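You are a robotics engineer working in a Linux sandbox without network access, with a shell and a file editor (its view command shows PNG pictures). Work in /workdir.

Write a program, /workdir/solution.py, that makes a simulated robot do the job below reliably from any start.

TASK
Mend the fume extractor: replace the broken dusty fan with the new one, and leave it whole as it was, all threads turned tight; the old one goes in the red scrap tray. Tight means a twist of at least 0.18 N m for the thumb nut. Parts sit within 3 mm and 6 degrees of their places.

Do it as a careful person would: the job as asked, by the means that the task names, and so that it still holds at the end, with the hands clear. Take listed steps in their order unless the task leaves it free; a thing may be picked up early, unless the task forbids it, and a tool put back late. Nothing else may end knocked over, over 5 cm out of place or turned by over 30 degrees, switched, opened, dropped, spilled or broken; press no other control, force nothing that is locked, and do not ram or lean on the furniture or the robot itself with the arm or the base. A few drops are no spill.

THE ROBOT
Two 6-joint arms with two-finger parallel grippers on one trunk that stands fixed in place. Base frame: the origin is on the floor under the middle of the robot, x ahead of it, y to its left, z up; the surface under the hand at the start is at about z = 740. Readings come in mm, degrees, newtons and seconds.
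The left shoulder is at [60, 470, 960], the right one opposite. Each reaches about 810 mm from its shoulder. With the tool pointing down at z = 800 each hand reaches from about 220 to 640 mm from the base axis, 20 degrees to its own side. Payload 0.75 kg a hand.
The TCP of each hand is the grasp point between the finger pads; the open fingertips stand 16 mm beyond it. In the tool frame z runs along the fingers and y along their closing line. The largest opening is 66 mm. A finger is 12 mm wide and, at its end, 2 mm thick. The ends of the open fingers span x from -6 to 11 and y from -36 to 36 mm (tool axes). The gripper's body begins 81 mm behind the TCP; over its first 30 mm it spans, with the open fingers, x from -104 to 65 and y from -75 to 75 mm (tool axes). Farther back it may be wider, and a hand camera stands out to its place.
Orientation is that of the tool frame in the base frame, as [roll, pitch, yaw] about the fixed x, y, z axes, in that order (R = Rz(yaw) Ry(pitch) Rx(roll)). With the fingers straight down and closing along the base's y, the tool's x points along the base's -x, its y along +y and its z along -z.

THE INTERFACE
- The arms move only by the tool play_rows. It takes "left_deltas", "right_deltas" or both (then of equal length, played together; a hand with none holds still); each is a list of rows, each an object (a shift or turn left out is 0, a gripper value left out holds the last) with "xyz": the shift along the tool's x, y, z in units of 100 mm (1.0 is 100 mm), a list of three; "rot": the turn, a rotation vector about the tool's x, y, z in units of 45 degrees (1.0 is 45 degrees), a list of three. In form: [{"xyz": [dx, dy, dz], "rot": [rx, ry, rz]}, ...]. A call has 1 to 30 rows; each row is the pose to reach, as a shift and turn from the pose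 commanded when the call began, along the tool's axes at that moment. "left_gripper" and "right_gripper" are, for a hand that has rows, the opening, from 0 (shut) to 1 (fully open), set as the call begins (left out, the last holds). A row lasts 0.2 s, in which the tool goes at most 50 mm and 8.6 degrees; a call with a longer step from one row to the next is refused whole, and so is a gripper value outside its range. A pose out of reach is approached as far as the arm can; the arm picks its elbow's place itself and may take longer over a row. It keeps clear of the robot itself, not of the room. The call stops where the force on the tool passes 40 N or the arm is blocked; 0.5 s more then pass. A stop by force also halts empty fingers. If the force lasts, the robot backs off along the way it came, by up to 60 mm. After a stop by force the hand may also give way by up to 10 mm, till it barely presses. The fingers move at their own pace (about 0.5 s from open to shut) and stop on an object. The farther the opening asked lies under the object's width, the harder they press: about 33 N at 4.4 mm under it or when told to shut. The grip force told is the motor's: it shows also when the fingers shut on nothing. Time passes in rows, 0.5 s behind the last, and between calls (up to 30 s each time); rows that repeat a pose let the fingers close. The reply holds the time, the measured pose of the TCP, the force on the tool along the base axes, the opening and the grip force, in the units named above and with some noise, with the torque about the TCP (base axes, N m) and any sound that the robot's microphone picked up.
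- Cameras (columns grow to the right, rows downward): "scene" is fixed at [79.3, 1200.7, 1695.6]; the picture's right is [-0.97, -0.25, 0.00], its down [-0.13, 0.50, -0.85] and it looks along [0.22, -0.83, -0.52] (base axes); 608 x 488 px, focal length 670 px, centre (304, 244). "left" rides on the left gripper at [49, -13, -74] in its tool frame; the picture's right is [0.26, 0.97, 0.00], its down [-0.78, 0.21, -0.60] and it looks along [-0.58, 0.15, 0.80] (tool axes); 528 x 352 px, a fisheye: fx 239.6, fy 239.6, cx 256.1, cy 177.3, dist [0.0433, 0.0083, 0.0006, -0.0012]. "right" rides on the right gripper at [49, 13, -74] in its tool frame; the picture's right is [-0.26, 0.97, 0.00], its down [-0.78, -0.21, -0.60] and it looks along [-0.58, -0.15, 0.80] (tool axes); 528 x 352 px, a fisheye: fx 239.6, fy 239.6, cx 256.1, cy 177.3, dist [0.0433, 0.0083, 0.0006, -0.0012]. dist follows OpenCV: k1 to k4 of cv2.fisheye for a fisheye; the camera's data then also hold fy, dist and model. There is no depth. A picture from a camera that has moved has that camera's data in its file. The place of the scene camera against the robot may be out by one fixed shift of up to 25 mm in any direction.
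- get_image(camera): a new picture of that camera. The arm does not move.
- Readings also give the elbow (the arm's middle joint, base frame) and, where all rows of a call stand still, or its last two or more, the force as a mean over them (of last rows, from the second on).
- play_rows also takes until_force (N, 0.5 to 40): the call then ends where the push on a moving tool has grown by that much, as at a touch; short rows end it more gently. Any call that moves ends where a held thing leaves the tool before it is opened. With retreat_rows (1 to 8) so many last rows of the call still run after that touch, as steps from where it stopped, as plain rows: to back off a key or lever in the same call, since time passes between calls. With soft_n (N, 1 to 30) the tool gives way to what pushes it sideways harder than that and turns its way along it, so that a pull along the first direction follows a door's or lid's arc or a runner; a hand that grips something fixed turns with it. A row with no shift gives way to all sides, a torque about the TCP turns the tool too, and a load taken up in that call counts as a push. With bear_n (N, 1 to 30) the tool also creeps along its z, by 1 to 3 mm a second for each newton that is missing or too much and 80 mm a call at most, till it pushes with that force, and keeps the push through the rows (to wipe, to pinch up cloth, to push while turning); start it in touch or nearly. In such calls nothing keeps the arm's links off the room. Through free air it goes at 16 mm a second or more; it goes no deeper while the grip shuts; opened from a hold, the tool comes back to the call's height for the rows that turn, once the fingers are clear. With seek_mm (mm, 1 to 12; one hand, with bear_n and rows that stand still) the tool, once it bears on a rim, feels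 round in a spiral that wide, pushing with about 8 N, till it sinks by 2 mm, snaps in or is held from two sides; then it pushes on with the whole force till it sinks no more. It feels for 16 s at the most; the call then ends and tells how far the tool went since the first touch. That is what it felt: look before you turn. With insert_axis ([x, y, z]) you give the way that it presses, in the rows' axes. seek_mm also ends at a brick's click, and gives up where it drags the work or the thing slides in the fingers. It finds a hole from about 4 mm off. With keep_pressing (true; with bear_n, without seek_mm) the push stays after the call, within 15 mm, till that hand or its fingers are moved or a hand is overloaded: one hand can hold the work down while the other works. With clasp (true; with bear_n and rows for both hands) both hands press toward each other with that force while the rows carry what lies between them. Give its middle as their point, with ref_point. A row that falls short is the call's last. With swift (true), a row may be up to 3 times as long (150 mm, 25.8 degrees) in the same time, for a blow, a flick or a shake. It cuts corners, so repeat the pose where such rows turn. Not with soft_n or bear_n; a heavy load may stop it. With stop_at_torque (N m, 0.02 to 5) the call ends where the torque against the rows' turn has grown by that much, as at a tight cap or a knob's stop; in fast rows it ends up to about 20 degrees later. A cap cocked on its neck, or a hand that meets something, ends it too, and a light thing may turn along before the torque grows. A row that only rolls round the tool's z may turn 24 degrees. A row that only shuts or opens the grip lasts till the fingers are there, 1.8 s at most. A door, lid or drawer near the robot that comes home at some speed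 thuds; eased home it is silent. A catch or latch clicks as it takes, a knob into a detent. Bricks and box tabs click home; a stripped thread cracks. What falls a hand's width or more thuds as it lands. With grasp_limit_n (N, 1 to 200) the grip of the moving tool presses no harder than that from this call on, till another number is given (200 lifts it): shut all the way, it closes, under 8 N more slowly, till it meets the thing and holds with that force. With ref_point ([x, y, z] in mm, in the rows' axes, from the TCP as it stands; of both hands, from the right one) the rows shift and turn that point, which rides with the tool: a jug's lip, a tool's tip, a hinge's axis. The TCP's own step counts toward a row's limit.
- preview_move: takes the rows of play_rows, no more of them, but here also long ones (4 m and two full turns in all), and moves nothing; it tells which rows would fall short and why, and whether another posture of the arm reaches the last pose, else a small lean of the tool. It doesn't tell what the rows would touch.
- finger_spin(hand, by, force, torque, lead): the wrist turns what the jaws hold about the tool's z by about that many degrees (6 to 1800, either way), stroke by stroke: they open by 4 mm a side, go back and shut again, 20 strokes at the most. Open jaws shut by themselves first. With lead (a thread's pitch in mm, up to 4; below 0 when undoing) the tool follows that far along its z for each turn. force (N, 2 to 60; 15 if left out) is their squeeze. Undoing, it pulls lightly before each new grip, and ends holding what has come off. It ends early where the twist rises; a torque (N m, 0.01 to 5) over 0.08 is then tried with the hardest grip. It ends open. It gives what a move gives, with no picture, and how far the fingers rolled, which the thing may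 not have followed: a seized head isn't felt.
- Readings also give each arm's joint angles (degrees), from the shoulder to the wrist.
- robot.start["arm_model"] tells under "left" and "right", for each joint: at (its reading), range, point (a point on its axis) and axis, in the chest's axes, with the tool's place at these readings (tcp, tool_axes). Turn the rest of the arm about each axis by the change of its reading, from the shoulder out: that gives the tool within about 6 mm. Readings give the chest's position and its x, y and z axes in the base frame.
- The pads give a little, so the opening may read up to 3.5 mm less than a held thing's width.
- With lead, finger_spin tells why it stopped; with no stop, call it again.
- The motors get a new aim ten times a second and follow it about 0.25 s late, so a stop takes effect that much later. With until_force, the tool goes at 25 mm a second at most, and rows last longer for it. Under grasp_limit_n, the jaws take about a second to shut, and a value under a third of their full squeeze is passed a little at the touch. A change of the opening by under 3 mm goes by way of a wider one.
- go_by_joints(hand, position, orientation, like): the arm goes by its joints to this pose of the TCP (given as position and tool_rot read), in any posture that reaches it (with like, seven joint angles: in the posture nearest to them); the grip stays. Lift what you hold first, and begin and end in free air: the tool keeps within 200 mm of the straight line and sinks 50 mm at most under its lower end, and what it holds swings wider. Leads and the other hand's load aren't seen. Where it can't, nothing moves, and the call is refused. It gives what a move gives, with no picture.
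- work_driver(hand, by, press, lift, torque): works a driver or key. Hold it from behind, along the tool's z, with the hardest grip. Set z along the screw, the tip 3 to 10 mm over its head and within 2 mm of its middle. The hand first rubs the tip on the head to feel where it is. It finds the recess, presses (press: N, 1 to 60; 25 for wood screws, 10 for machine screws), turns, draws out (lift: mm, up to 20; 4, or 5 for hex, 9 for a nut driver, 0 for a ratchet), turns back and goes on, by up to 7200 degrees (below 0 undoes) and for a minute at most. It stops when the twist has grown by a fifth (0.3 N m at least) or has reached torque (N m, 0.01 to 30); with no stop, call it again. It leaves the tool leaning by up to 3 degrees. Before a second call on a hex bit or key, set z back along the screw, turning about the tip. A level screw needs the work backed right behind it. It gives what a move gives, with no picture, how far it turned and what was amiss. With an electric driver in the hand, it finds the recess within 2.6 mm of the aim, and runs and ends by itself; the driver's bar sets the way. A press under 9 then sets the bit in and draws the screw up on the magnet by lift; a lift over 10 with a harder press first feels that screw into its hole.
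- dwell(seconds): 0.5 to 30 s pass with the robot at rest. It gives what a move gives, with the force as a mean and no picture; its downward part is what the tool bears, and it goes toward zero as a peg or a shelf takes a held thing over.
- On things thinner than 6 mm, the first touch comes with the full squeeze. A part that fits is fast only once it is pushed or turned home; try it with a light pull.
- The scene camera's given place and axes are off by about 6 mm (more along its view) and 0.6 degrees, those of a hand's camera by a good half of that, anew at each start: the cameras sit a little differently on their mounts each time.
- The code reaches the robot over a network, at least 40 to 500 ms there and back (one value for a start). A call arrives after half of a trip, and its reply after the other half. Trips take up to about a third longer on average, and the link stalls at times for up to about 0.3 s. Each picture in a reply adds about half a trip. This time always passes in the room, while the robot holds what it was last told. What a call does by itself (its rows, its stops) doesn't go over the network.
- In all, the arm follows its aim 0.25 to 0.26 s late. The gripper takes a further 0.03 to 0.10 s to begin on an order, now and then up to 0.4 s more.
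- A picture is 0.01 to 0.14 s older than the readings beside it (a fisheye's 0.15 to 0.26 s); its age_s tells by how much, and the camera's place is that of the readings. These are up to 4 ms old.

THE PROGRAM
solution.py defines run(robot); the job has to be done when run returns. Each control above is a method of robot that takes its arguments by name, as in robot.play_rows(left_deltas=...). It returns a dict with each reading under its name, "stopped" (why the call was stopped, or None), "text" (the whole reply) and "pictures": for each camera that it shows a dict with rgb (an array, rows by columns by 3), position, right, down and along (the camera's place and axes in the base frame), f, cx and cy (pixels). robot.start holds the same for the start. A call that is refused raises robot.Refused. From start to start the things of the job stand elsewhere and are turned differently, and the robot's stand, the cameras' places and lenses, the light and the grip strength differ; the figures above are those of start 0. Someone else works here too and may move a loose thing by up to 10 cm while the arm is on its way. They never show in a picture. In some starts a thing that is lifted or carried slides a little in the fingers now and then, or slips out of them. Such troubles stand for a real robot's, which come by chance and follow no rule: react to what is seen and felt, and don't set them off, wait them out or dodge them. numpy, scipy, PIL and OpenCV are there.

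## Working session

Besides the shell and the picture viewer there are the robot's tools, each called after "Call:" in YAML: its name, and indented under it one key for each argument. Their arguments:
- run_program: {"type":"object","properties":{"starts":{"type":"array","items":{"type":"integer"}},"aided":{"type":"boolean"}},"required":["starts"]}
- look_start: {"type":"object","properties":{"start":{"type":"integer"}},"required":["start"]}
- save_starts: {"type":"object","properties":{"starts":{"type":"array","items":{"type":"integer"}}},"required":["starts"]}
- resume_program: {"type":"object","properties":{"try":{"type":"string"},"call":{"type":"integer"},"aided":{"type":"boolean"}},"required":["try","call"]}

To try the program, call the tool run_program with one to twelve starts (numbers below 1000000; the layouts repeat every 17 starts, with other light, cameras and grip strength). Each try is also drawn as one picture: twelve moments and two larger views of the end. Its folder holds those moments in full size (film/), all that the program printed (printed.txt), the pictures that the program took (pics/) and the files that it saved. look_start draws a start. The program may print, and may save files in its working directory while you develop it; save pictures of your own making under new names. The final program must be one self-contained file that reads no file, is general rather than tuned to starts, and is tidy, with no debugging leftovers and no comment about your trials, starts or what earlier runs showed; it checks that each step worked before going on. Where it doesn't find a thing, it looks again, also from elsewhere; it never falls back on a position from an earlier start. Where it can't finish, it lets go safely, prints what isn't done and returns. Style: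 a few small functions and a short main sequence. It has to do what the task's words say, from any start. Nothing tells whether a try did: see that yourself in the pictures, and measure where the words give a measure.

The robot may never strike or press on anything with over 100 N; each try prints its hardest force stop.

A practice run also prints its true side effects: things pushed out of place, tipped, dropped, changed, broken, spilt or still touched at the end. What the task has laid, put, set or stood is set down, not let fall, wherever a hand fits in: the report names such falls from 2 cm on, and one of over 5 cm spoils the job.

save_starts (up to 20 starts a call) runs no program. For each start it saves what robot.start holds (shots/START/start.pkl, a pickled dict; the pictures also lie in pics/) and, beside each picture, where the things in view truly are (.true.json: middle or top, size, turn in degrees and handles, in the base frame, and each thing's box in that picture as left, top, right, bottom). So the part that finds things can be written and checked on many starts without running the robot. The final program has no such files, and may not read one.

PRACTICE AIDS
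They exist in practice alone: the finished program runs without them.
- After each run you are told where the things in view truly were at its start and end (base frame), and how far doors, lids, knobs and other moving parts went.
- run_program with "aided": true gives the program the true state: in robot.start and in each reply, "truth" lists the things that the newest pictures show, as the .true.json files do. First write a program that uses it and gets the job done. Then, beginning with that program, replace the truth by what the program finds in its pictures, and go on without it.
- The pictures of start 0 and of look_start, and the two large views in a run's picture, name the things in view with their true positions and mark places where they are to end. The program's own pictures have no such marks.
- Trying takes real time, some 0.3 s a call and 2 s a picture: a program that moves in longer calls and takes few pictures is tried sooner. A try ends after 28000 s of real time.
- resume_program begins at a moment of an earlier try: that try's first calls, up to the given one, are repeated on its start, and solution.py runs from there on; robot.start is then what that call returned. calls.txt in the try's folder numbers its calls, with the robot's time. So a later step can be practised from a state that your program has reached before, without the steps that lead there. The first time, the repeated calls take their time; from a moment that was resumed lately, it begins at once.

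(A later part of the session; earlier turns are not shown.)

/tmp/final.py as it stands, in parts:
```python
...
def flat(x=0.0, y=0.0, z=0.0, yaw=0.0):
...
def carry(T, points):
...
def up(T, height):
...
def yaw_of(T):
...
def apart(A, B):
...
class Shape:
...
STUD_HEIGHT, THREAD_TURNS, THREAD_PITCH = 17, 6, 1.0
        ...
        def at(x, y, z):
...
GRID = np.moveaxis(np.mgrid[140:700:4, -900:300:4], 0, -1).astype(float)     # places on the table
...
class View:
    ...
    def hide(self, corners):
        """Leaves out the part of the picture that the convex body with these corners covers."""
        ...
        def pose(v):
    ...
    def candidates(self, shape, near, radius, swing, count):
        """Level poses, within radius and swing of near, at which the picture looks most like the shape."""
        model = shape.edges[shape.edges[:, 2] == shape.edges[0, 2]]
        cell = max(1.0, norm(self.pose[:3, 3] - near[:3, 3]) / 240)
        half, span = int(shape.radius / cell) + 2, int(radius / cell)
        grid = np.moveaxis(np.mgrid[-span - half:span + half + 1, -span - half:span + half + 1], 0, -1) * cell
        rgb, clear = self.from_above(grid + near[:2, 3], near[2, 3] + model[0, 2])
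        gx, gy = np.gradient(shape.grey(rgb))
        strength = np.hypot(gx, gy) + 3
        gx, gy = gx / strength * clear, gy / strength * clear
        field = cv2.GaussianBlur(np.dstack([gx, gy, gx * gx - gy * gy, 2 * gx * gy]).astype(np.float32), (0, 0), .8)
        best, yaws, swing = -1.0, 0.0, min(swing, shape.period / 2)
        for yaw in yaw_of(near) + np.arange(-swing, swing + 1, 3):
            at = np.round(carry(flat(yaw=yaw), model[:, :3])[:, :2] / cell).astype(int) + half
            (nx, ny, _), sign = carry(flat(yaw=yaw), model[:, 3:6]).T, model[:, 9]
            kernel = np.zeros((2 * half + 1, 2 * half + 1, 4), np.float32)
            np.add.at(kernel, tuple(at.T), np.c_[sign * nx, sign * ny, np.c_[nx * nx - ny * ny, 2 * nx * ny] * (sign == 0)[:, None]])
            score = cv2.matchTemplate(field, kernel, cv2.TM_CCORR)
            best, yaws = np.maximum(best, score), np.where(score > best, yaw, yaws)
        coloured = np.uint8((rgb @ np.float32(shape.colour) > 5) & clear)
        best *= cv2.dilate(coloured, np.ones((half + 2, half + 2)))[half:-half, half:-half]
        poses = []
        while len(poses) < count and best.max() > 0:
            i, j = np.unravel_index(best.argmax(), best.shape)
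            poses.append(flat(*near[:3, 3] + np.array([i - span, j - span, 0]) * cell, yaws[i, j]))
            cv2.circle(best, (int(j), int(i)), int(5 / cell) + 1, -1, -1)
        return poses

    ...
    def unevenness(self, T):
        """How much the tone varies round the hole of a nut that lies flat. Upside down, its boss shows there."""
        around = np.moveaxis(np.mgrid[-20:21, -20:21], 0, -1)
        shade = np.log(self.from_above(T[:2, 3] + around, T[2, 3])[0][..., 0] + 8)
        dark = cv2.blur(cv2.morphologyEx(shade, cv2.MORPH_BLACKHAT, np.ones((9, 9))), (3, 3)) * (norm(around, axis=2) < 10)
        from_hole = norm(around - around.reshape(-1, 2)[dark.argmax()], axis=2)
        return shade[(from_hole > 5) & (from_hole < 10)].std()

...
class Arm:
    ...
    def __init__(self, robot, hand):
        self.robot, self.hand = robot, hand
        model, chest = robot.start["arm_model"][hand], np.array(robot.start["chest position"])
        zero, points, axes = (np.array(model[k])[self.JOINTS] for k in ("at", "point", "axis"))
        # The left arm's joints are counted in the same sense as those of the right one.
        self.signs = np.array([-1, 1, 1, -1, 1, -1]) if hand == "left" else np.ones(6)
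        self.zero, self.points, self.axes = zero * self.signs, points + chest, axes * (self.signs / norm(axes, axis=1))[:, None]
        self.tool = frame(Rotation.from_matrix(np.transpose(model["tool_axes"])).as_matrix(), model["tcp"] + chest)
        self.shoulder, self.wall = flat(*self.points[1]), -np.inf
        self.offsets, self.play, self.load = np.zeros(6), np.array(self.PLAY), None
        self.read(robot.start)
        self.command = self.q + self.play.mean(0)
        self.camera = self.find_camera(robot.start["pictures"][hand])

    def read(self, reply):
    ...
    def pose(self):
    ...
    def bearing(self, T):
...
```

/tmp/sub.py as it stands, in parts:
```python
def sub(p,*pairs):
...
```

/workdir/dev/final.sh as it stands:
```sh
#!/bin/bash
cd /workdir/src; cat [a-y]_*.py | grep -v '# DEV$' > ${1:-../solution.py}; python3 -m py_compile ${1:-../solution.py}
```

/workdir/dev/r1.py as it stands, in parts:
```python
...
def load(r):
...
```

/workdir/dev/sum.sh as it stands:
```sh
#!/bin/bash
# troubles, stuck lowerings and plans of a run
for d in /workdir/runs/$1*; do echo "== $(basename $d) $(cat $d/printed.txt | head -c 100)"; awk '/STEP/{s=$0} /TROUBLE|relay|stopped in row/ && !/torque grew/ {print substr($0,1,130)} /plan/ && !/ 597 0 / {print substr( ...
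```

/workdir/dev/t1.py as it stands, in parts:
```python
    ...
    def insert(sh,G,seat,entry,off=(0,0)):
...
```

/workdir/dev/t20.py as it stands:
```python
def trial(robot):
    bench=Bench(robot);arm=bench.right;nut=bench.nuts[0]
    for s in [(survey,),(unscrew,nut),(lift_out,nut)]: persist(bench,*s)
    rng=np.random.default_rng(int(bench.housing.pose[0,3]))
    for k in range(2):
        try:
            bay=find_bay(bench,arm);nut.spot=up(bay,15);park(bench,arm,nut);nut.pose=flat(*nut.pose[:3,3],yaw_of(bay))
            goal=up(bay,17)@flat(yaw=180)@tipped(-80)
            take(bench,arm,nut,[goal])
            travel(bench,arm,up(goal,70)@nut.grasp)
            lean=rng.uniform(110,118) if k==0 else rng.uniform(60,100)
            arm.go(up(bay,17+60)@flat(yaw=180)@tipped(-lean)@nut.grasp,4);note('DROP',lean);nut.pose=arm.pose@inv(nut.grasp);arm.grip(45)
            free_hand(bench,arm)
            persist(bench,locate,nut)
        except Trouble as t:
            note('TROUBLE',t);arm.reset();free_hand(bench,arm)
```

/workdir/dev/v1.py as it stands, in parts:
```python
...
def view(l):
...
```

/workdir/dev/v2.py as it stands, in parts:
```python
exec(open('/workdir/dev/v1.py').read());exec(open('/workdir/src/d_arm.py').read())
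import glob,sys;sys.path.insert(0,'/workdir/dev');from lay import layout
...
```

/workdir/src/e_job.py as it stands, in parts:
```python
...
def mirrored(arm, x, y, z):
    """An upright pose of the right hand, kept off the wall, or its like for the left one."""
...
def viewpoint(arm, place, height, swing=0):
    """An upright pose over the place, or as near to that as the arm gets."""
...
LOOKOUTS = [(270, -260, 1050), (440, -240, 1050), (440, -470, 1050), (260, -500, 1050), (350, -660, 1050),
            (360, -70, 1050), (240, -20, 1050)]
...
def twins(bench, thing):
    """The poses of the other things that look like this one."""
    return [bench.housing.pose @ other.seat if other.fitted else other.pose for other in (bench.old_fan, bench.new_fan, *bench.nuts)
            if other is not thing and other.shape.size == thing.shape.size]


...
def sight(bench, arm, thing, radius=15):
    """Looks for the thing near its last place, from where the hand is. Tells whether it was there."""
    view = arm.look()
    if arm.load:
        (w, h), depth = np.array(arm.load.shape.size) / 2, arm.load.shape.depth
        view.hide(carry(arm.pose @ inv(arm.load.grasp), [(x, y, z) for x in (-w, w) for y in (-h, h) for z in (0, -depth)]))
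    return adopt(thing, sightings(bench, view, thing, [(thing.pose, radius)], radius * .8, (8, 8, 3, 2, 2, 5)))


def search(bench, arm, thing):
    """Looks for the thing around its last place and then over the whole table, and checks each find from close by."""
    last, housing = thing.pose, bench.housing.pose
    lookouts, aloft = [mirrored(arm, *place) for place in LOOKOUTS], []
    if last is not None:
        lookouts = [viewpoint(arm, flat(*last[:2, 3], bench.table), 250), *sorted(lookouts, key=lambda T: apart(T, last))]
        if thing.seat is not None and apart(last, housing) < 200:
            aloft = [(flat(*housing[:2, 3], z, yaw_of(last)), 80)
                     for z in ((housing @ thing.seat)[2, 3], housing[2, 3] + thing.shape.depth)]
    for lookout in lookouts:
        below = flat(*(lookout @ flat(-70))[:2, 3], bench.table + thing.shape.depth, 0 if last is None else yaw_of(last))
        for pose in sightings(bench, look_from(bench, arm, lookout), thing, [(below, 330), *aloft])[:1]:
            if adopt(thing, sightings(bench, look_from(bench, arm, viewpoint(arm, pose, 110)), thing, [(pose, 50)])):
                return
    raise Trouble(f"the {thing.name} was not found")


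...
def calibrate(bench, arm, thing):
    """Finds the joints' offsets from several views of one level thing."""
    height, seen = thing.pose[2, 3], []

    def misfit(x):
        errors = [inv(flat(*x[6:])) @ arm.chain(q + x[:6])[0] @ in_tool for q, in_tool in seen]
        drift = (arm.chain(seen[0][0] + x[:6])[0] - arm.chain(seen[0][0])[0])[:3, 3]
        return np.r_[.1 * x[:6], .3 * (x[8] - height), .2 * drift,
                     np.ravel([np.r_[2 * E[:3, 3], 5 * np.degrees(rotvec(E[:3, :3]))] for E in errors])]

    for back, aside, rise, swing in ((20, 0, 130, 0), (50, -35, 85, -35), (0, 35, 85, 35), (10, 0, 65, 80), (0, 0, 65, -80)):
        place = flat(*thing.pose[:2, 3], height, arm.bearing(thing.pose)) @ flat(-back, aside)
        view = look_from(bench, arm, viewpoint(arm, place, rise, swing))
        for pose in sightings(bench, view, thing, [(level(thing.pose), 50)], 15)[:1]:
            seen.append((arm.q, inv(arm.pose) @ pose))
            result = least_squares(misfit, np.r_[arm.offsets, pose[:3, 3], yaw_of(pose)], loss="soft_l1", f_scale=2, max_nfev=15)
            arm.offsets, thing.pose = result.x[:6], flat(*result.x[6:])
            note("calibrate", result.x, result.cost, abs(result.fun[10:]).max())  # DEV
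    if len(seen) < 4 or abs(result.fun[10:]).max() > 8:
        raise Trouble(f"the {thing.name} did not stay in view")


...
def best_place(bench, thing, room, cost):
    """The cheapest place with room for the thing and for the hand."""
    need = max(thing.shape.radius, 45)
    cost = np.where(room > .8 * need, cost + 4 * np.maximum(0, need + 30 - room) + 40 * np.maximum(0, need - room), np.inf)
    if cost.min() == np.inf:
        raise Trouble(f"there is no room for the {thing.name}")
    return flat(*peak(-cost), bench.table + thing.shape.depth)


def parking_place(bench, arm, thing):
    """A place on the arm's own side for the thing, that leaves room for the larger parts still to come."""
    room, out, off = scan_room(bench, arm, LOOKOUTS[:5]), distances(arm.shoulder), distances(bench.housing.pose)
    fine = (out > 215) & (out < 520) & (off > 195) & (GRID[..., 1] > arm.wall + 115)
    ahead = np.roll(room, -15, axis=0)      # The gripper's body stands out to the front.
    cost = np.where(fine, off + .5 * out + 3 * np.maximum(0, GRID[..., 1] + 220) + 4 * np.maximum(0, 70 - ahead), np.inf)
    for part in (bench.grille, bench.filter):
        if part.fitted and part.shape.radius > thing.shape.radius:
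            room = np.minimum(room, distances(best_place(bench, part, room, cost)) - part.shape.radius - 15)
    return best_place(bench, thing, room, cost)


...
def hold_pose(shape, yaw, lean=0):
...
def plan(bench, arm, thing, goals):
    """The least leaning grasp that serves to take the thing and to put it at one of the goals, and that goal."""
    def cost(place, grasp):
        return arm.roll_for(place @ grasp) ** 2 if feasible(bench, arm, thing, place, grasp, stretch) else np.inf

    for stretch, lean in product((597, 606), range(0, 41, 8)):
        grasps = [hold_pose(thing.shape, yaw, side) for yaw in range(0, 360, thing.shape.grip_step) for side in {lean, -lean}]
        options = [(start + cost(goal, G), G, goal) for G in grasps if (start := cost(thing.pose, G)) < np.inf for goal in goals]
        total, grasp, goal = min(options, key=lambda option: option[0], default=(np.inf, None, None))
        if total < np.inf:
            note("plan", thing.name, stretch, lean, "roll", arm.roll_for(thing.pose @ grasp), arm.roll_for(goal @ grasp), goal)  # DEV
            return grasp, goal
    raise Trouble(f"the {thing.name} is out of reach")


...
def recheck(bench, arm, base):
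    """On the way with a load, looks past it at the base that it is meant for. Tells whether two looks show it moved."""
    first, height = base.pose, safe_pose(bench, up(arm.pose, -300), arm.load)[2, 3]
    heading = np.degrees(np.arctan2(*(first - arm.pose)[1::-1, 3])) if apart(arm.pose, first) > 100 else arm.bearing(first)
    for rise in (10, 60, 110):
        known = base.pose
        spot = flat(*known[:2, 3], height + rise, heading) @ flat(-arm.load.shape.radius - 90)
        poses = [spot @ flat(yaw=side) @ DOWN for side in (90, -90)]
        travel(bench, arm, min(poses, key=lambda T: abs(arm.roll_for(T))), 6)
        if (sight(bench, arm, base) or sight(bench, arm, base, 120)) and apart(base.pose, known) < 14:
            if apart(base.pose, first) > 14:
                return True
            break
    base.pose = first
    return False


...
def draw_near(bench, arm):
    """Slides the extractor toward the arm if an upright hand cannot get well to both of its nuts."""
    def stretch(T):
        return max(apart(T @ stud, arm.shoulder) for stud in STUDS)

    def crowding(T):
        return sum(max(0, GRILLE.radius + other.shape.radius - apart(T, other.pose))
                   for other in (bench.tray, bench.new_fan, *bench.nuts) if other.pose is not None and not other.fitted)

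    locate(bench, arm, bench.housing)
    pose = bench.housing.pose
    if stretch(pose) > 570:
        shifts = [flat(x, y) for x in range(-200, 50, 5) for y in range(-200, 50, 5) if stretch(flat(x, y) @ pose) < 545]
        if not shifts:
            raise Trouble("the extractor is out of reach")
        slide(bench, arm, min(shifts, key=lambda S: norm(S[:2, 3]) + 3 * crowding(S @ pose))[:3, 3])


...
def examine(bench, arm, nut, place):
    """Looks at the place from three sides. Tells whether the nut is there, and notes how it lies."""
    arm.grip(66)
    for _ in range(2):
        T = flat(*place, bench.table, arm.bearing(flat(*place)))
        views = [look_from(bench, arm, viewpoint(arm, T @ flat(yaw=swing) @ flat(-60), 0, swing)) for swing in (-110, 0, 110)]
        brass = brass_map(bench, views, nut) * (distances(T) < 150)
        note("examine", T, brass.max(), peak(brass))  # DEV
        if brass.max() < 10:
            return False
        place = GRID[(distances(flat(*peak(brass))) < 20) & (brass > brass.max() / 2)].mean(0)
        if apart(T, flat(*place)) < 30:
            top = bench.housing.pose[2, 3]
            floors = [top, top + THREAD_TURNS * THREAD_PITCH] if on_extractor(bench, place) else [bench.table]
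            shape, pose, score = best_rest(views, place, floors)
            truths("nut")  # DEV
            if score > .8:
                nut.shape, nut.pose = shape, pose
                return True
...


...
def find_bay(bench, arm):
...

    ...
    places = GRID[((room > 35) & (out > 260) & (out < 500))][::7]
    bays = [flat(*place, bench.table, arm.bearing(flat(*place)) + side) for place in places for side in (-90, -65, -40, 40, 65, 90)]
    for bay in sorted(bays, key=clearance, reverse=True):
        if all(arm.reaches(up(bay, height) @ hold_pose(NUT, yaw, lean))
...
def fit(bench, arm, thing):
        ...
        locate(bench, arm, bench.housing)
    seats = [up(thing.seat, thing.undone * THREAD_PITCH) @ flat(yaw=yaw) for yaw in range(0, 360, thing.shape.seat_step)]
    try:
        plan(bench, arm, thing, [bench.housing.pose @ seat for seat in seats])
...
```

```bash
cd /workdir; python3 - <<'E'
exec(open('/tmp/sub.py').read())
sub('src/c_vision.py',
('''            np.add.at(kernel, tuple(at.T), np.c_[sign * nx, sign * ny, np.c_[nx * nx - ny * ny, 2 * nx * ny] * (sign == 0)[:, None]])
''','''            either = np.c_[nx * nx - ny * ny, 2 * nx * ny] * (sign == 0)[:, None]
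            np.add.at(kernel, tuple(at.T), np.c_[sign * nx, sign * ny, either])
'''),
('''np.ones((9, 9))), (3, 3)) * (norm(around, axis=2) < 10)
''','''np.ones((9, 9))), (3, 3))
        dark *= norm(around, axis=2) < 10
'''))
sub('src/d_arm.py',
('''        self.zero, self.points, self.axes = zero * self.signs, points + chest, axes * (self.signs / norm(axes, axis=1))[:, None]
''','''        self.zero, self.points = zero * self.signs, points + chest
        self.axes = axes * (self.signs / norm(axes, axis=1))[:, None]
'''))
sub('src/e_job.py',
('''other.pose for other in (bench.old_fan, bench.new_fan, *bench.nuts)
            if''','''other.pose
            for other in (bench.old_fan, bench.new_fan, *bench.nuts)
            if'''),
('''        view.hide(carry(arm.pose @ inv(arm.load.grasp), [(x, y, z) for x in (-w, w) for y in (-h, h) for z in (0, -depth)]))
''','''        view.hide(carry(arm.pose @ inv(arm.load.grasp), list(product((-w, w), (-h, h), (0, -depth)))))
'''),
('''        lookouts = [viewpoint(arm, flat(*last[:2, 3], bench.table), 250), *sorted(lookouts, key=lambda T: apart(T, last))]
''','''        lookouts.sort(key=lambda T: apart(T, last))
        lookouts.insert(0, viewpoint(arm, flat(*last[:2, 3], bench.table), 250))
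'''),
('''    lookouts, aloft = [mirrored(arm, *place) for place in LOOKOUTS], []
''','''    lookouts, aloft = [mirrored(arm, *place) for place in LOOKOUTS], []
    yaw = 0 if last is None else yaw_of(last)
'''),
("[(flat(*housing[:2, 3], z, yaw_of(last)), 80)","[(flat(*housing[:2, 3], z, yaw), 80)"),
("bench.table + thing.shape.depth, 0 if last is None else yaw_of(last))","bench.table + thing.shape.depth, yaw)"),
('''    for back, aside, rise, swing in ((20, 0, 130, 0), (50, -35, 85, -35), (0, 35, 85, 35), (10, 0, 65, 80), (0, 0, 65, -80)):
''','''    for back, aside, rise, swing in ((20, 0, 130, 0), (50, -35, 85, -35), (0, 35, 85, 35),
                                     (10, 0, 65, 80), (0, 0, 65, -80)):
'''),
('''            result = least_squares(misfit, np.r_[arm.offsets, pose[:3, 3], yaw_of(pose)], loss="soft_l1", f_scale=2, max_nfev=15)
''','''            guess = np.r_[arm.offsets, pose[:3, 3], yaw_of(pose)]
            result = least_squares(misfit, guess, loss="soft_l1", f_scale=2, max_nfev=15)
'''),
('''    cost = np.where(room > .8 * need, cost + 4 * np.maximum(0, need + 30 - room) + 40 * np.maximum(0, need - room), np.inf)
''','''    cramped = 4 * np.maximum(0, need + 30 - room) + 40 * np.maximum(0, need - room)
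    cost = np.where(room > .8 * need, cost + cramped, np.inf)
'''),
('''    cost = np.where(fine, off + .5 * out + 3 * np.maximum(0, GRID[..., 1] + 220) + 4 * np.maximum(0, 70 - ahead), np.inf)
''','''    cost = off + .5 * out + 3 * np.maximum(0, GRID[..., 1] + 220) + 4 * np.maximum(0, 70 - ahead)
    cost[~fine] = np.inf
'''),
('''        grasps = [hold_pose(thing.shape, yaw, side) for yaw in range(0, 360, thing.shape.grip_step) for side in {lean, -lean}]
        options = [(start + cost(goal, G), G, goal) for G in grasps if (start := cost(thing.pose, G)) < np.inf for goal in goals]
''','''        grasps = [hold_pose(thing.shape, *way) for way in product(range(0, 360, thing.shape.grip_step), {lean, -lean})]
        options = [(start + cost(goal, G), G, goal)
                   for G in grasps if (start := cost(thing.pose, G)) < np.inf for goal in goals]
'''),
('''    heading = np.degrees(np.arctan2(*(first - arm.pose)[1::-1, 3])) if apart(arm.pose, first) > 100 else arm.bearing(first)
''','''    x, y = (first - arm.pose)[:2, 3]
    heading = np.degrees(np.arctan2(y, x)) if np.hypot(x, y) > 100 else arm.bearing(first)
'''),
('''[flat(x, y) for x in range(-200, 50, 5) for y in range(-200, 50, 5) if stretch''','''[flat(x, y) for x, y in product(range(-200, 50, 5), repeat=2) if stretch'''),
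('''-60), 0, swing)) for swing in (-110, 0, 110)]''','''-60), 0, swing))
                 for swing in (-110, 0, 110)]'''),
(''' + side) for place in places for side in (-90''',''' + side)
            for place in places for side in (-90'''),
('''    seats = [up(thing.seat, thing.undone * THREAD_PITCH) @ flat(yaw=yaw) for yaw in range(0, 360, thing.shape.seat_step)]
''','''    seats = [thing.seat @ flat(0, 0, thing.undone * THREAD_PITCH, yaw) for yaw in range(0, 360, thing.shape.seat_step)]
'''))
E
dev/final.sh /tmp/final.py; awk 'length>120{print FNR": "$0}' /tmp/final.py; python3 - <<'E'
import ast,re
s=open('/tmp/final.py').read();t=ast.parse(s)
names=set()
for n in ast.walk(t):
    if isinstance(n,(ast.FunctionDef,ast.ClassDef)): names.add(n.name)
    if isinstance(n,ast.Name) and isinstance(n.ctx,ast.Store): names.add(n.id)
    if isinstance(n,ast.alias): names.add(n.asname or n.name)
    if isinstance(n,ast.Attribute) and isinstance(n.ctx,ast.Store): names.add(n.attr)
    if isinstance(n,ast.arg): names.add(n.arg)
print([n for n in names if len(re.findall(r'\b'+n+r'\b',s))<2])
E
dev/mk.sh -; sed -i 's/lift_out/set_aside/' dev/t20.py
```

```text
['run']
```

Call:
run_program:
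  starts: [62,63,64,65,66,67,68,69,70,71,72,73]
  aided: true

```text
start 62: the program ran to its end; ended at 1245 s after 838 calls; force stops 0; side effects: none; picture: runs/032_start62/film.png
truly, at the start (base frame, mm): extractor housing middle [396.0, -158.0, 789.0], turned -117.0 degrees; new fan middle [320.0, -370.0, 758.0], turned -52.0 degrees; carbon filter middle [396.0, -158.0, 805.0], turned -117.0 degrees; extractor grille middle [396.0, -158.0, 828.0], turned -117.0 degrees; thumb nut middle [424.0, -103.0, 829.0], turned -117.0 degrees; thumb nut middle [368.0, -213.0, 829.0], turned -117.0 degrees; scrap top [412.0, 91.0, 744.0], turned -95.0 degrees; red scrap tray middle [412.0, 91.0, 755.0], turned -95.0 degrees; green plug middle [434.0, 346.0, 746.0], turned -90.0 degrees
truly, at the end (base frame, mm): extractor housing middle [360.0, -279.0, 789.0], turned -148.0 degrees; carbon filter middle [360.0, -279.0, 805.0], turned -148.0 degrees; extractor grille middle [360.0, -278.0, 828.0], turned -148.0 degrees; thumb nut middle [412.0, -246.0, 829.0], turned -149.0 degrees; thumb nut middle [307.0, -312.0, 829.0], turned -150.0 degrees; broken dusty fan middle [418.0, 95.0, 762.0], turned -95.0 degrees; scrap top [412.0, 91.0, 744.0], turned -95.0 degrees
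The extractor is mended.

start 63: the program ran to its end; ended at 1391 s after 791 calls; force stops 0; side effects: none; picture: runs/032_start63/film.png
truly, at the start (base frame, mm): extractor housing middle [404.0, -114.0, 789.0], turned -81.0 degrees; new fan middle [461.0, -306.0, 758.0], turned 113.0 degrees; carbon filter middle [404.0, -114.0, 805.0], turned -81.0 degrees; extractor grille middle [404.0, -114.0, 828.0], turned -81.0 degrees; thumb nut middle [394.0, -52.0, 829.0], turned -81.0 degrees; thumb nut middle [414.0, -175.0, 829.0], turned -81.0 degrees; scrap top [406.0, 99.0, 744.0], turned -96.0 degrees; red scrap tray middle [406.0, 99.0, 755.0], turned -96.0 degrees; green plug middle [434.0, 346.0, 746.0], turned -90.0 degrees; leaflet middle [731.0, -117.0, 873.0], turned -84.0 degrees
truly, at the end (base frame, mm): extractor housing middle [402.0, -115.0, 789.0], turned -81.0 degrees; carbon filter middle [403.0, -115.0, 805.0], turned -81.0 degrees; extractor grille middle [403.0, -115.0, 828.0], turned -81.0 degrees; thumb nut middle [392.0, -53.0, 829.0], turned -121.0 degrees; thumb nut middle [412.0, -176.0, 829.0], turned -98.0 degrees; broken dusty fan middle [411.0, 105.0, 762.0], turned -7.0 degrees; scrap top [406.0, 99.0, 744.0], turned -96.0 degrees; green plug middle [434.0, 346.0, 746.0], turned -90.0 degrees
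The extractor is mended.

start 64: the program ran to its end; ended at 1428 s after 874 calls; force stops 0; side effects: none; picture: runs/032_start64/film.png
truly, at the start (base frame, mm): extractor housing middle [365.0, -137.0, 789.0], turned -68.0 degrees; new fan middle [488.0, -400.0, 758.0], turned -41.0 degrees; carbon filter middle [365.0, -137.0, 805.0], turned -68.0 degrees; extractor grille middle [365.0, -137.0, 828.0], turned -68.0 degrees; thumb nut middle [341.0, -79.0, 829.0], turned -68.0 degrees; thumb nut middle [388.0, -194.0, 829.0], turned -68.0 degrees; scrap top [456.0, 78.0, 744.0], turned -120.0 degrees; red scrap tray middle [456.0, 78.0, 755.0], turned -120.0 degrees; green plug middle [484.0, 396.0, 746.0], turned -90.0 degrees
truly, at the end (base frame, mm): extractor housing middle [363.0, -139.0, 789.0], turned -68.0 degrees; carbon filter middle [363.0, -138.0, 805.0], turned -68.0 degrees; extractor grille middle [363.0, -140.0, 828.0], turned -68.0 degrees; thumb nut middle [340.0, -81.0, 829.0], turned -110.0 degrees; thumb nut middle [386.0, -196.0, 829.0], turned -106.0 degrees; broken dusty fan middle [455.0, 77.0, 762.0], turned -30.0 degrees; scrap top [456.0, 78.0, 744.0], turned -120.0 degrees; green plug middle [484.0, 396.0, 746.0], turned -90.0 degrees
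The extractor is mended.

start 65: the program ran to its end; ended at 1442 s after 874 calls; force stops 0; side effects: none; picture: runs/032_start65/film.png
truly, at the start (base frame, mm): extractor housing middle [500.0, -86.0, 789.0], turned -92.0 degrees; new fan middle [397.0, -340.0, 758.0], turned 73.0 degrees; carbon filter middle [500.0, -86.0, 805.0], turned -92.0 degrees; extractor grille middle [500.0, -86.0, 828.0], turned -92.0 degrees; thumb nut middle [502.0, -24.0, 829.0], turned -92.0 degrees; thumb nut middle [498.0, -148.0, 829.0], turned -92.0 degrees; scrap top [493.0, 142.0, 744.0], turned -91.0 degrees; red scrap tray middle [493.0, 142.0, 755.0], turned -91.0 degrees; leaflet middle [700.0, -110.0, 873.0], turned -83.0 degrees
truly, at the end (base frame, mm): extractor housing middle [496.0, -93.0, 789.0], turned -92.0 degrees; extractor grille middle [496.0, -92.0, 828.0], turned -92.0 degrees; broken dusty fan middle [495.0, 141.0, 762.0], turned -1.0 degrees; scrap top [493.0, 142.0, 744.0], turned -91.0 degrees; green plug middle [384.0, 396.0, 746.0], turned -90.0 degrees; yellow plug middle [384.0, 510.0, 746.0], turned -90.0 degrees
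The extractor is mended.

start 66: the program ran to its end; ended at 1493 s after 853 calls; force stops 0; side effects: none; picture: runs/032_start66/film.png
truly, at the start (base frame, mm): extractor housing middle [457.0, -225.0, 789.0], turned -79.0 degrees; new fan middle [406.0, -412.0, 758.0], turned -25.0 degrees; carbon filter middle [457.0, -225.0, 805.0], turned -79.0 degrees; extractor grille middle [457.0, -225.0, 828.0], turned -79.0 degrees; thumb nut middle [445.0, -164.0, 829.0], turned -79.0 degrees; thumb nut middle [468.0, -286.0, 829.0], turned -79.0 degrees; scrap top [455.0, 125.0, 744.0], turned -73.0 degrees; red scrap tray middle [455.0, 125.0, 755.0], turned -73.0 degrees; leaflet middle [690.0, -277.0, 873.0], turned -90.0 degrees
truly, at the end (base frame, mm): extractor housing middle [454.0, -225.0, 789.0], turned -81.0 degrees; carbon filter middle [453.0, -225.0, 805.0], turned -81.0 degrees; extractor grille middle [453.0, -225.0, 828.0], turned -81.0 degrees; thumb nut middle [444.0, -163.0, 829.0], turned -107.0 degrees; thumb nut middle [463.0, -286.0, 829.0], turned -106.0 degrees; broken dusty fan middle [454.0, 125.0, 762.0], turned -73.0 degrees; scrap top [455.0, 125.0, 744.0], turned -73.0 degrees
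The extractor is mended.

start 67: the program ran to its end; ended at 1364 s after 713 calls; force stops 0; side effects: none; picture: runs/032_start67/film.png
truly, at the start (base frame, mm): extractor housing middle [320.0, -270.0, 789.0], turned -48.0 degrees; new fan middle [400.0, -507.0, 758.0], turned -71.0 degrees; carbon filter middle [320.0, -270.0, 805.0], turned -48.0 degrees; extractor grille middle [320.0, -270.0, 828.0], turned -48.0 degrees; thumb nut middle [278.0, -224.0, 829.0], turned -48.0 degrees; thumb nut middle [361.0, -316.0, 829.0], turned -48.0 degrees; scrap top [318.0, -29.0, 744.0], turned 57.0 degrees; red scrap tray middle [318.0, -29.0, 755.0], turned 57.0 degrees; leaflet middle [623.0, -130.0, 873.0], turned -97.0 degrees; green plug middle [334.0, 296.0, 746.0], turned -90.0 degrees; safety goggles middle [680.0, -668.0, 777.0], turned -105.0 degrees
truly, at the end (base frame, mm): extractor housing middle [316.0, -271.0, 789.0], turned -47.0 degrees; new fan middle [317.0, -271.0, 772.0], turned -46.0 degrees; carbon filter middle [317.0, -271.0, 805.0], turned -47.0 degrees; extractor grille middle [316.0, -271.0, 828.0], turned -46.0 degrees; thumb nut middle [274.0, -226.0, 829.0], turned -89.0 degrees; thumb nut middle [359.0, -316.0, 829.0], turned -73.0 degrees; broken dusty fan middle [319.0, -27.0, 762.0], turned -33.0 degrees; scrap top [318.0, -29.0, 744.0], turned 57.0 degrees; yellow plug middle [334.0, 410.0, 746.0], turned -90.0 degrees; green plug middle [334.0, 296.0, 746.0], turned -90.0 degrees; wiring chart middle [644.0, 590.0, 906.0], turned -90.0 degrees
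The extractor is mended.

start 68: the program ran to its end; ended at 1172 s after 828 calls; force stops 0; side effects: none; picture: runs/032_start68/film.png
truly, at the start (base frame, mm): extractor housing middle [449.0, -167.0, 789.0], turned -81.0 degrees; new fan middle [275.0, -235.0, 758.0], turned 161.0 degrees; carbon filter middle [449.0, -167.0, 805.0], turned -81.0 degrees; extractor grille middle [449.0, -167.0, 828.0], turned -81.0 degrees; thumb nut middle [439.0, -105.0, 829.0], turned -81.0 degrees; thumb nut middle [458.0, -228.0, 829.0], turned -81.0 degrees; scrap top [375.0, 46.0, 744.0], turned -95.0 degrees; red scrap tray middle [375.0, 46.0, 755.0], turned -95.0 degrees; leaflet middle [657.0, -20.0, 873.0], turned -97.0 degrees
truly, at the end (base frame, mm): extractor housing middle [445.0, -169.0, 789.0], turned -84.0 degrees; new fan middle [445.0, -169.0, 772.0], turned -174.0 degrees; carbon filter middle [444.0, -168.0, 805.0], turned -83.0 degrees; extractor grille middle [445.0, -169.0, 828.0], turned -84.0 degrees; thumb nut middle [438.0, -107.0, 829.0], turned -113.0 degrees; thumb nut middle [452.0, -230.0, 829.0], turned -120.0 degrees; broken dusty fan middle [378.0, 44.0, 762.0], turned -95.0 degrees; scrap top [375.0, 46.0, 744.0], turned -95.0 degrees; green plug middle [384.0, 396.0, 746.0], turned -90.0 degrees; yellow plug middle [384.0, 510.0, 746.0], turned -90.0 degrees
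The extractor is mended.

start 69: the program ran to its end; ended at 1312 s after 868 calls; force stops 0; side effects: none; picture: runs/032_start69/film.png
truly, at the start (base frame, mm): extractor housing middle [323.0, -176.0, 789.0], turned -64.0 degrees; new fan middle [471.0, -381.0, 758.0], turned 13.0 degrees; carbon filter middle [323.0, -176.0, 805.0], turned -64.0 degrees; extractor grille middle [323.0, -176.0, 828.0], turned -64.0 degrees; thumb nut middle [296.0, -120.0, 829.0], turned -64.0 degrees; thumb nut middle [350.0, -232.0, 829.0], turned -64.0 degrees; scrap top [408.0, 173.0, 744.0], turned -68.0 degrees; red scrap tray middle [408.0, 173.0, 755.0], turned -68.0 degrees; leaflet middle [643.0, -118.0, 873.0], turned -90.0 degrees
truly, at the end (base frame, mm): extractor housing middle [319.0, -179.0, 789.0], turned -66.0 degrees; carbon filter middle [319.0, -178.0, 805.0], turned -66.0 degrees; extractor grille middle [319.0, -179.0, 828.0], turned -66.0 degrees; thumb nut middle [295.0, -122.0, 829.0], turned -104.0 degrees; thumb nut middle [344.0, -236.0, 829.0], turned -103.0 degrees; broken dusty fan middle [408.0, 174.0, 762.0], turned -67.0 degrees; scrap top [408.0, 173.0, 744.0], turned -68.0 degrees; green plug middle [384.0, 396.0, 746.0], turned -90.0 degrees; red scrap tray middle [408.0, 173.0, 755.0], turned -68.0 degrees
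The extractor is mended.

start 70: the program ran to its end; ended at 1175 s after 776 calls; force stops 0; side effects: none; picture: runs/032_start70/film.png
truly, at the start (base frame, mm): extractor housing middle [565.0, -243.0, 789.0], turned -95.0 degrees; new fan middle [380.0, -409.0, 758.0], turned 162.0 degrees; carbon filter middle [565.0, -243.0, 805.0], turned -95.0 degrees; extractor grille middle [565.0, -243.0, 828.0], turned -95.0 degrees; thumb nut middle [570.0, -181.0, 829.0], turned -95.0 degrees; thumb nut middle [560.0, -304.0, 829.0], turned -95.0 degrees; scrap top [482.0, -3.0, 744.0], turned -84.0 degrees; red scrap tray middle [482.0, -3.0, 755.0], turned -84.0 degrees; green plug middle [484.0, 346.0, 746.0], turned -90.0 degrees
truly, at the end (base frame, mm): extractor housing middle [560.0, -249.0, 789.0], turned -96.0 degrees; new fan middle [560.0, -249.0, 772.0], turned 174.0 degrees; carbon filter middle [560.0, -249.0, 805.0], turned -96.0 degrees; extractor grille middle [559.0, -250.0, 828.0], turned -96.0 degrees; thumb nut middle [567.0, -187.0, 829.0], turned -118.0 degrees; thumb nut middle [554.0, -311.0, 829.0], turned -132.0 degrees; broken dusty fan middle [479.0, 1.0, 762.0], turned -85.0 degrees; scrap top [482.0, -3.0, 744.0], turned -85.0 degrees; yellow plug middle [484.0, 460.0, 746.0], turned -90.0 degrees; green plug middle [484.0, 346.0, 746.0], turned -90.0 degrees
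The extractor is mended.

start 71: the program ran to its end; ended at 1230 s after 774 calls; force stops 0; side effects: none; picture: runs/032_start71/film.png
truly, at the start (base frame, mm): extractor housing middle [294.0, -76.0, 789.0], turned -36.0 degrees; new fan middle [495.0, -62.0, 758.0], turned 90.0 degrees; carbon filter middle [294.0, -76.0, 805.0], turned -36.0 degrees; extractor grille middle [294.0, -76.0, 828.0], turned -36.0 degrees; thumb nut middle [244.0, -39.0, 829.0], turned -36.0 degrees; thumb nut middle [344.0, -113.0, 829.0], turned -36.0 degrees; scrap top [489.0, 250.0, 744.0], turned -70.0 degrees; red scrap tray middle [489.0, 250.0, 755.0], turned -70.0 degrees; green plug middle [384.0, 496.0, 746.0], turned -90.0 degrees; leaflet middle [713.0, 46.0, 873.0], turned -88.0 degrees
truly, at the end (base frame, mm): extractor housing middle [295.0, -80.0, 789.0], turned -37.0 degrees; new fan middle [295.0, -80.0, 772.0], turned 143.0 degrees; carbon filter middle [294.0, -79.0, 805.0], turned -37.0 degrees; extractor grille middle [296.0, -80.0, 828.0], turned -37.0 degrees; thumb nut middle [245.0, -43.0, 829.0], turned -64.0 degrees; thumb nut middle [344.0, -117.0, 829.0], turned -80.0 degrees; broken dusty fan middle [489.0, 248.0, 762.0], turned 20.0 degrees; scrap top [489.0, 250.0, 744.0], turned -70.0 degrees; green plug middle [384.0, 496.0, 746.0], turned -90.0 degrees; yellow plug middle [384.0, 610.0, 746.0], turned -90.0 degrees; red scrap tray middle [489.0, 250.0, 755.0], turned -70.0 degrees
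The extractor is mended.

start 72: the program ran to its end; ended at 1296 s after 826 calls; force stops 0; side effects: none; picture: runs/032_start72/film.png
truly, at the start (base frame, mm): extractor housing middle [354.0, -84.0, 789.0], turned -167.0 degrees; new fan middle [431.0, -341.0, 758.0], turned -123.0 degrees; carbon filter middle [354.0, -84.0, 805.0], turned -167.0 degrees; extractor grille middle [354.0, -84.0, 828.0], turned -167.0 degrees; thumb nut middle [415.0, -70.0, 829.0], turned -167.0 degrees; thumb nut middle [294.0, -98.0, 829.0], turned -167.0 degrees; scrap top [329.0, 158.0, 744.0], turned -93.0 degrees; red scrap tray middle [329.0, 158.0, 755.0], turned -93.0 degrees; leaflet middle [675.0, 59.0, 873.0], turned -78.0 degrees
truly, at the end (base frame, mm): extractor housing middle [354.0, -87.0, 789.0], turned -168.0 degrees; carbon filter middle [355.0, -86.0, 805.0], turned -168.0 degrees; extractor grille middle [354.0, -87.0, 828.0], turned -168.0 degrees; thumb nut middle [415.0, -74.0, 829.0], turned 168.0 degrees; thumb nut middle [293.0, -100.0, 829.0], turned 154.0 degrees; broken dusty fan middle [329.0, 159.0, 762.0], turned 178.0 degrees; scrap top [329.0, 158.0, 744.0], turned -93.0 degrees; red scrap tray middle [329.0, 158.0, 755.0], turned -93.0 degrees
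The extractor is mended.

start 73: the program ran to its end; ended at 1474 s after 807 calls; force stops 0; side effects: none; picture: runs/032_start73/film.png
truly, at the start (base frame, mm): extractor housing middle [439.0, -120.0, 789.0], turned -66.0 degrees; new fan middle [412.0, -284.0, 758.0], turned -67.0 degrees; carbon filter middle [439.0, -120.0, 805.0], turned -66.0 degrees; extractor grille middle [439.0, -120.0, 828.0], turned -66.0 degrees; thumb nut middle [414.0, -63.0, 829.0], turned -66.0 degrees; thumb nut middle [465.0, -177.0, 829.0], turned -66.0 degrees; scrap top [384.0, 115.0, 744.0], turned -106.0 degrees; red scrap tray middle [384.0, 115.0, 755.0], turned -106.0 degrees; green plug middle [434.0, 346.0, 746.0], turned -90.0 degrees; leaflet middle [705.0, -178.0, 873.0], turned -94.0 degrees
truly, at the end (base frame, mm): extractor housing middle [433.0, -121.0, 789.0], turned -65.0 degrees; carbon filter middle [434.0, -121.0, 805.0], turned -65.0 degrees; extractor grille middle [433.0, -121.0, 828.0], turned -65.0 degrees; thumb nut middle [407.0, -65.0, 829.0], turned -168.0 degrees; thumb nut middle [460.0, -177.0, 829.0], turned -101.0 degrees; broken dusty fan middle [383.0, 116.0, 762.0], turned -15.0 degrees; scrap top [384.0, 115.0, 744.0], turned -106.0 degrees; green plug middle [434.0, 346.0, 746.0], turned -90.0 degrees
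The extractor is mended.
```

```bash
cd /workdir; dev/sum.sh 032 30 2>&1 | head -120; dev/moved.py 032 2>&1 | head -40
```

```text
== 032_start62 The extractor is mended.
[361] relay
   stuck 4 unsettled 2
== 032_start63 The extractor is mended.
[351] relay
   stuck 1 unsettled 2
== 032_start64 The extractor is mended.
[301] TROUBLE the grille slipped out of the fingers
[391] relay
[452] TROUBLE the old fan is not where it was
   stuck 0 unsettled 1
== 032_start65 The extractor is mended.
[61] plan extractor 597 8 roll -2.30 -3.21 [ 444.26 -151.78 
[389] relay
[551] TROUBLE the grille is not where it was
[859] plan extractor 597 8 roll -3.03 -2.05 [507.47 -87.38 8
   stuck 0 unsettled 4
== 032_start66 The extractor is mended.
[370] relay
[436] TROUBLE the old fan is not where it was
   stuck 1 unsettled 4
== 032_start67 The extractor is mended.
   stuck 0 unsettled 0
== 032_start68 The extractor is mended.
[386] plan old fan 597 8 roll -14.88 20.40 [376.97  49.12 76
[426]   >> play_rows ['stopped in row 10 (right hand): the held thing left the tool; the commanded pose is now the measured one']
[427] TROUBLE the new fan slipped out of the fingers
   stuck 2 unsettled 4
== 032_start69 The extractor is mended.
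[277] TROUBLE the thumb nut slipped out of the fingers
[421] relay
   stuck 0 unsettled 2
== 032_start70 The extractor is mended.
[372] plan old fan 597 16 roll -17.11 -2.18 [485.07  -2.75 7
   stuck 0 unsettled 1
== 032_start71 The extractor is mended.
[392] plan old fan 597 8 roll 14.51 -2.70 [487.35 248.24 768
[426] plan new fan 597 8 roll -0.94 -40.92 [284.35 -73.26 77
[427] plan new fan 597 8 roll -0.94 -40.92 [284.35 -73.26 77
   stuck 0 unsettled 3
== 032_start72 The extractor is mended.
[404] plan old fan 597 32 roll 19.44 57.78 [329.16 159.48 76
[443]   >> play_rows ['stopped in row 16 (right hand): the held thing left the tool; the commanded pose is now the measured one']
[444] TROUBLE the new fan slipped out of the fingers
   stuck 2 unsettled 3
== 032_start73 The extractor is mended.
[364] relay
   stuck 0 unsettled 2
bash: line 213: dev/moved.py: Permission denied
```

```bash
cd /workdir; ls runs | tail -15; ls runs/032_start62; cat dev/moved.py; cat dev/calls.py
```

```text
031_start57
031_start58
031_start61
032_start62
032_start63
032_start64
032_start65
032_start66
032_start67
032_start68
032_start69
032_start70
032_start71
032_start72
032_start73
calls.pkl
calls.txt
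film
film.png
lags.pkl
log.pkl
log.txt
pics
printed.txt
solution.py
import pickle,glob,sys,numpy as np
job=('nut','fan','filter','grille','housing','scrap')
for d in sorted(sum([glob.glob(f'/workdir/runs/{p}*') for p in sys.argv[1].split(',')],[])):
    try: st,C=pickle.load(open(d+'/calls.pkl','rb'))
    except: continue
    last={}
    for i,(n,r) in enumerate([('s',st)]+C):
        T=r.get('truth',[]);names=[t['name'] for t in T]
        for t in T:
            if 'centre' in t and not any(k in t['name'] for k in job) and names.count(t['name'])==1:
                p=np.array(t['centre']);l=last.get(t['name'])
                if l and 1.5<np.linalg.norm(p-l[1])<100: print(d.split('/')[-1],t['name'],l[0],l[1],'->',i,p,t.get('size'))
                last[t['name']]=(i,p)
import pickle,sys,numpy as np
np.set_printoptions(precision=2,suppress=True,linewidth=220)
import glob
d=glob.glob(f'/workdir/runs/{sys.argv[1]}*')[0]
st,C=pickle.load(open(d+'/calls.pkl','rb'));h=sys.argv[4] if len(sys.argv)>4 else 'right'
names=sys.argv[5].split(',') if len(sys.argv)>5 else ['housing']
for i in range(int(sys.argv[2]),min(len(C),int(sys.argv[3]))):
    n,r=C[i]
    if h+'_position' not in r: print(i+1,n);continue
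    t=[(x['centre'],x['yaw']) for x in r.get('truth',[]) if any(k in x['name'] for k in names) and 'centre' in x] if n=='get_image' else ''
    print(i+1,n[:5],r['time_s'],r[h+'_position'],'q',r[h+'_joint angles'],'F',r[h+'_force'],'M',r[h+'_wrist_torque'],'w',r[h+'_gripper_width'],r.get('stopped') or '',t)
```

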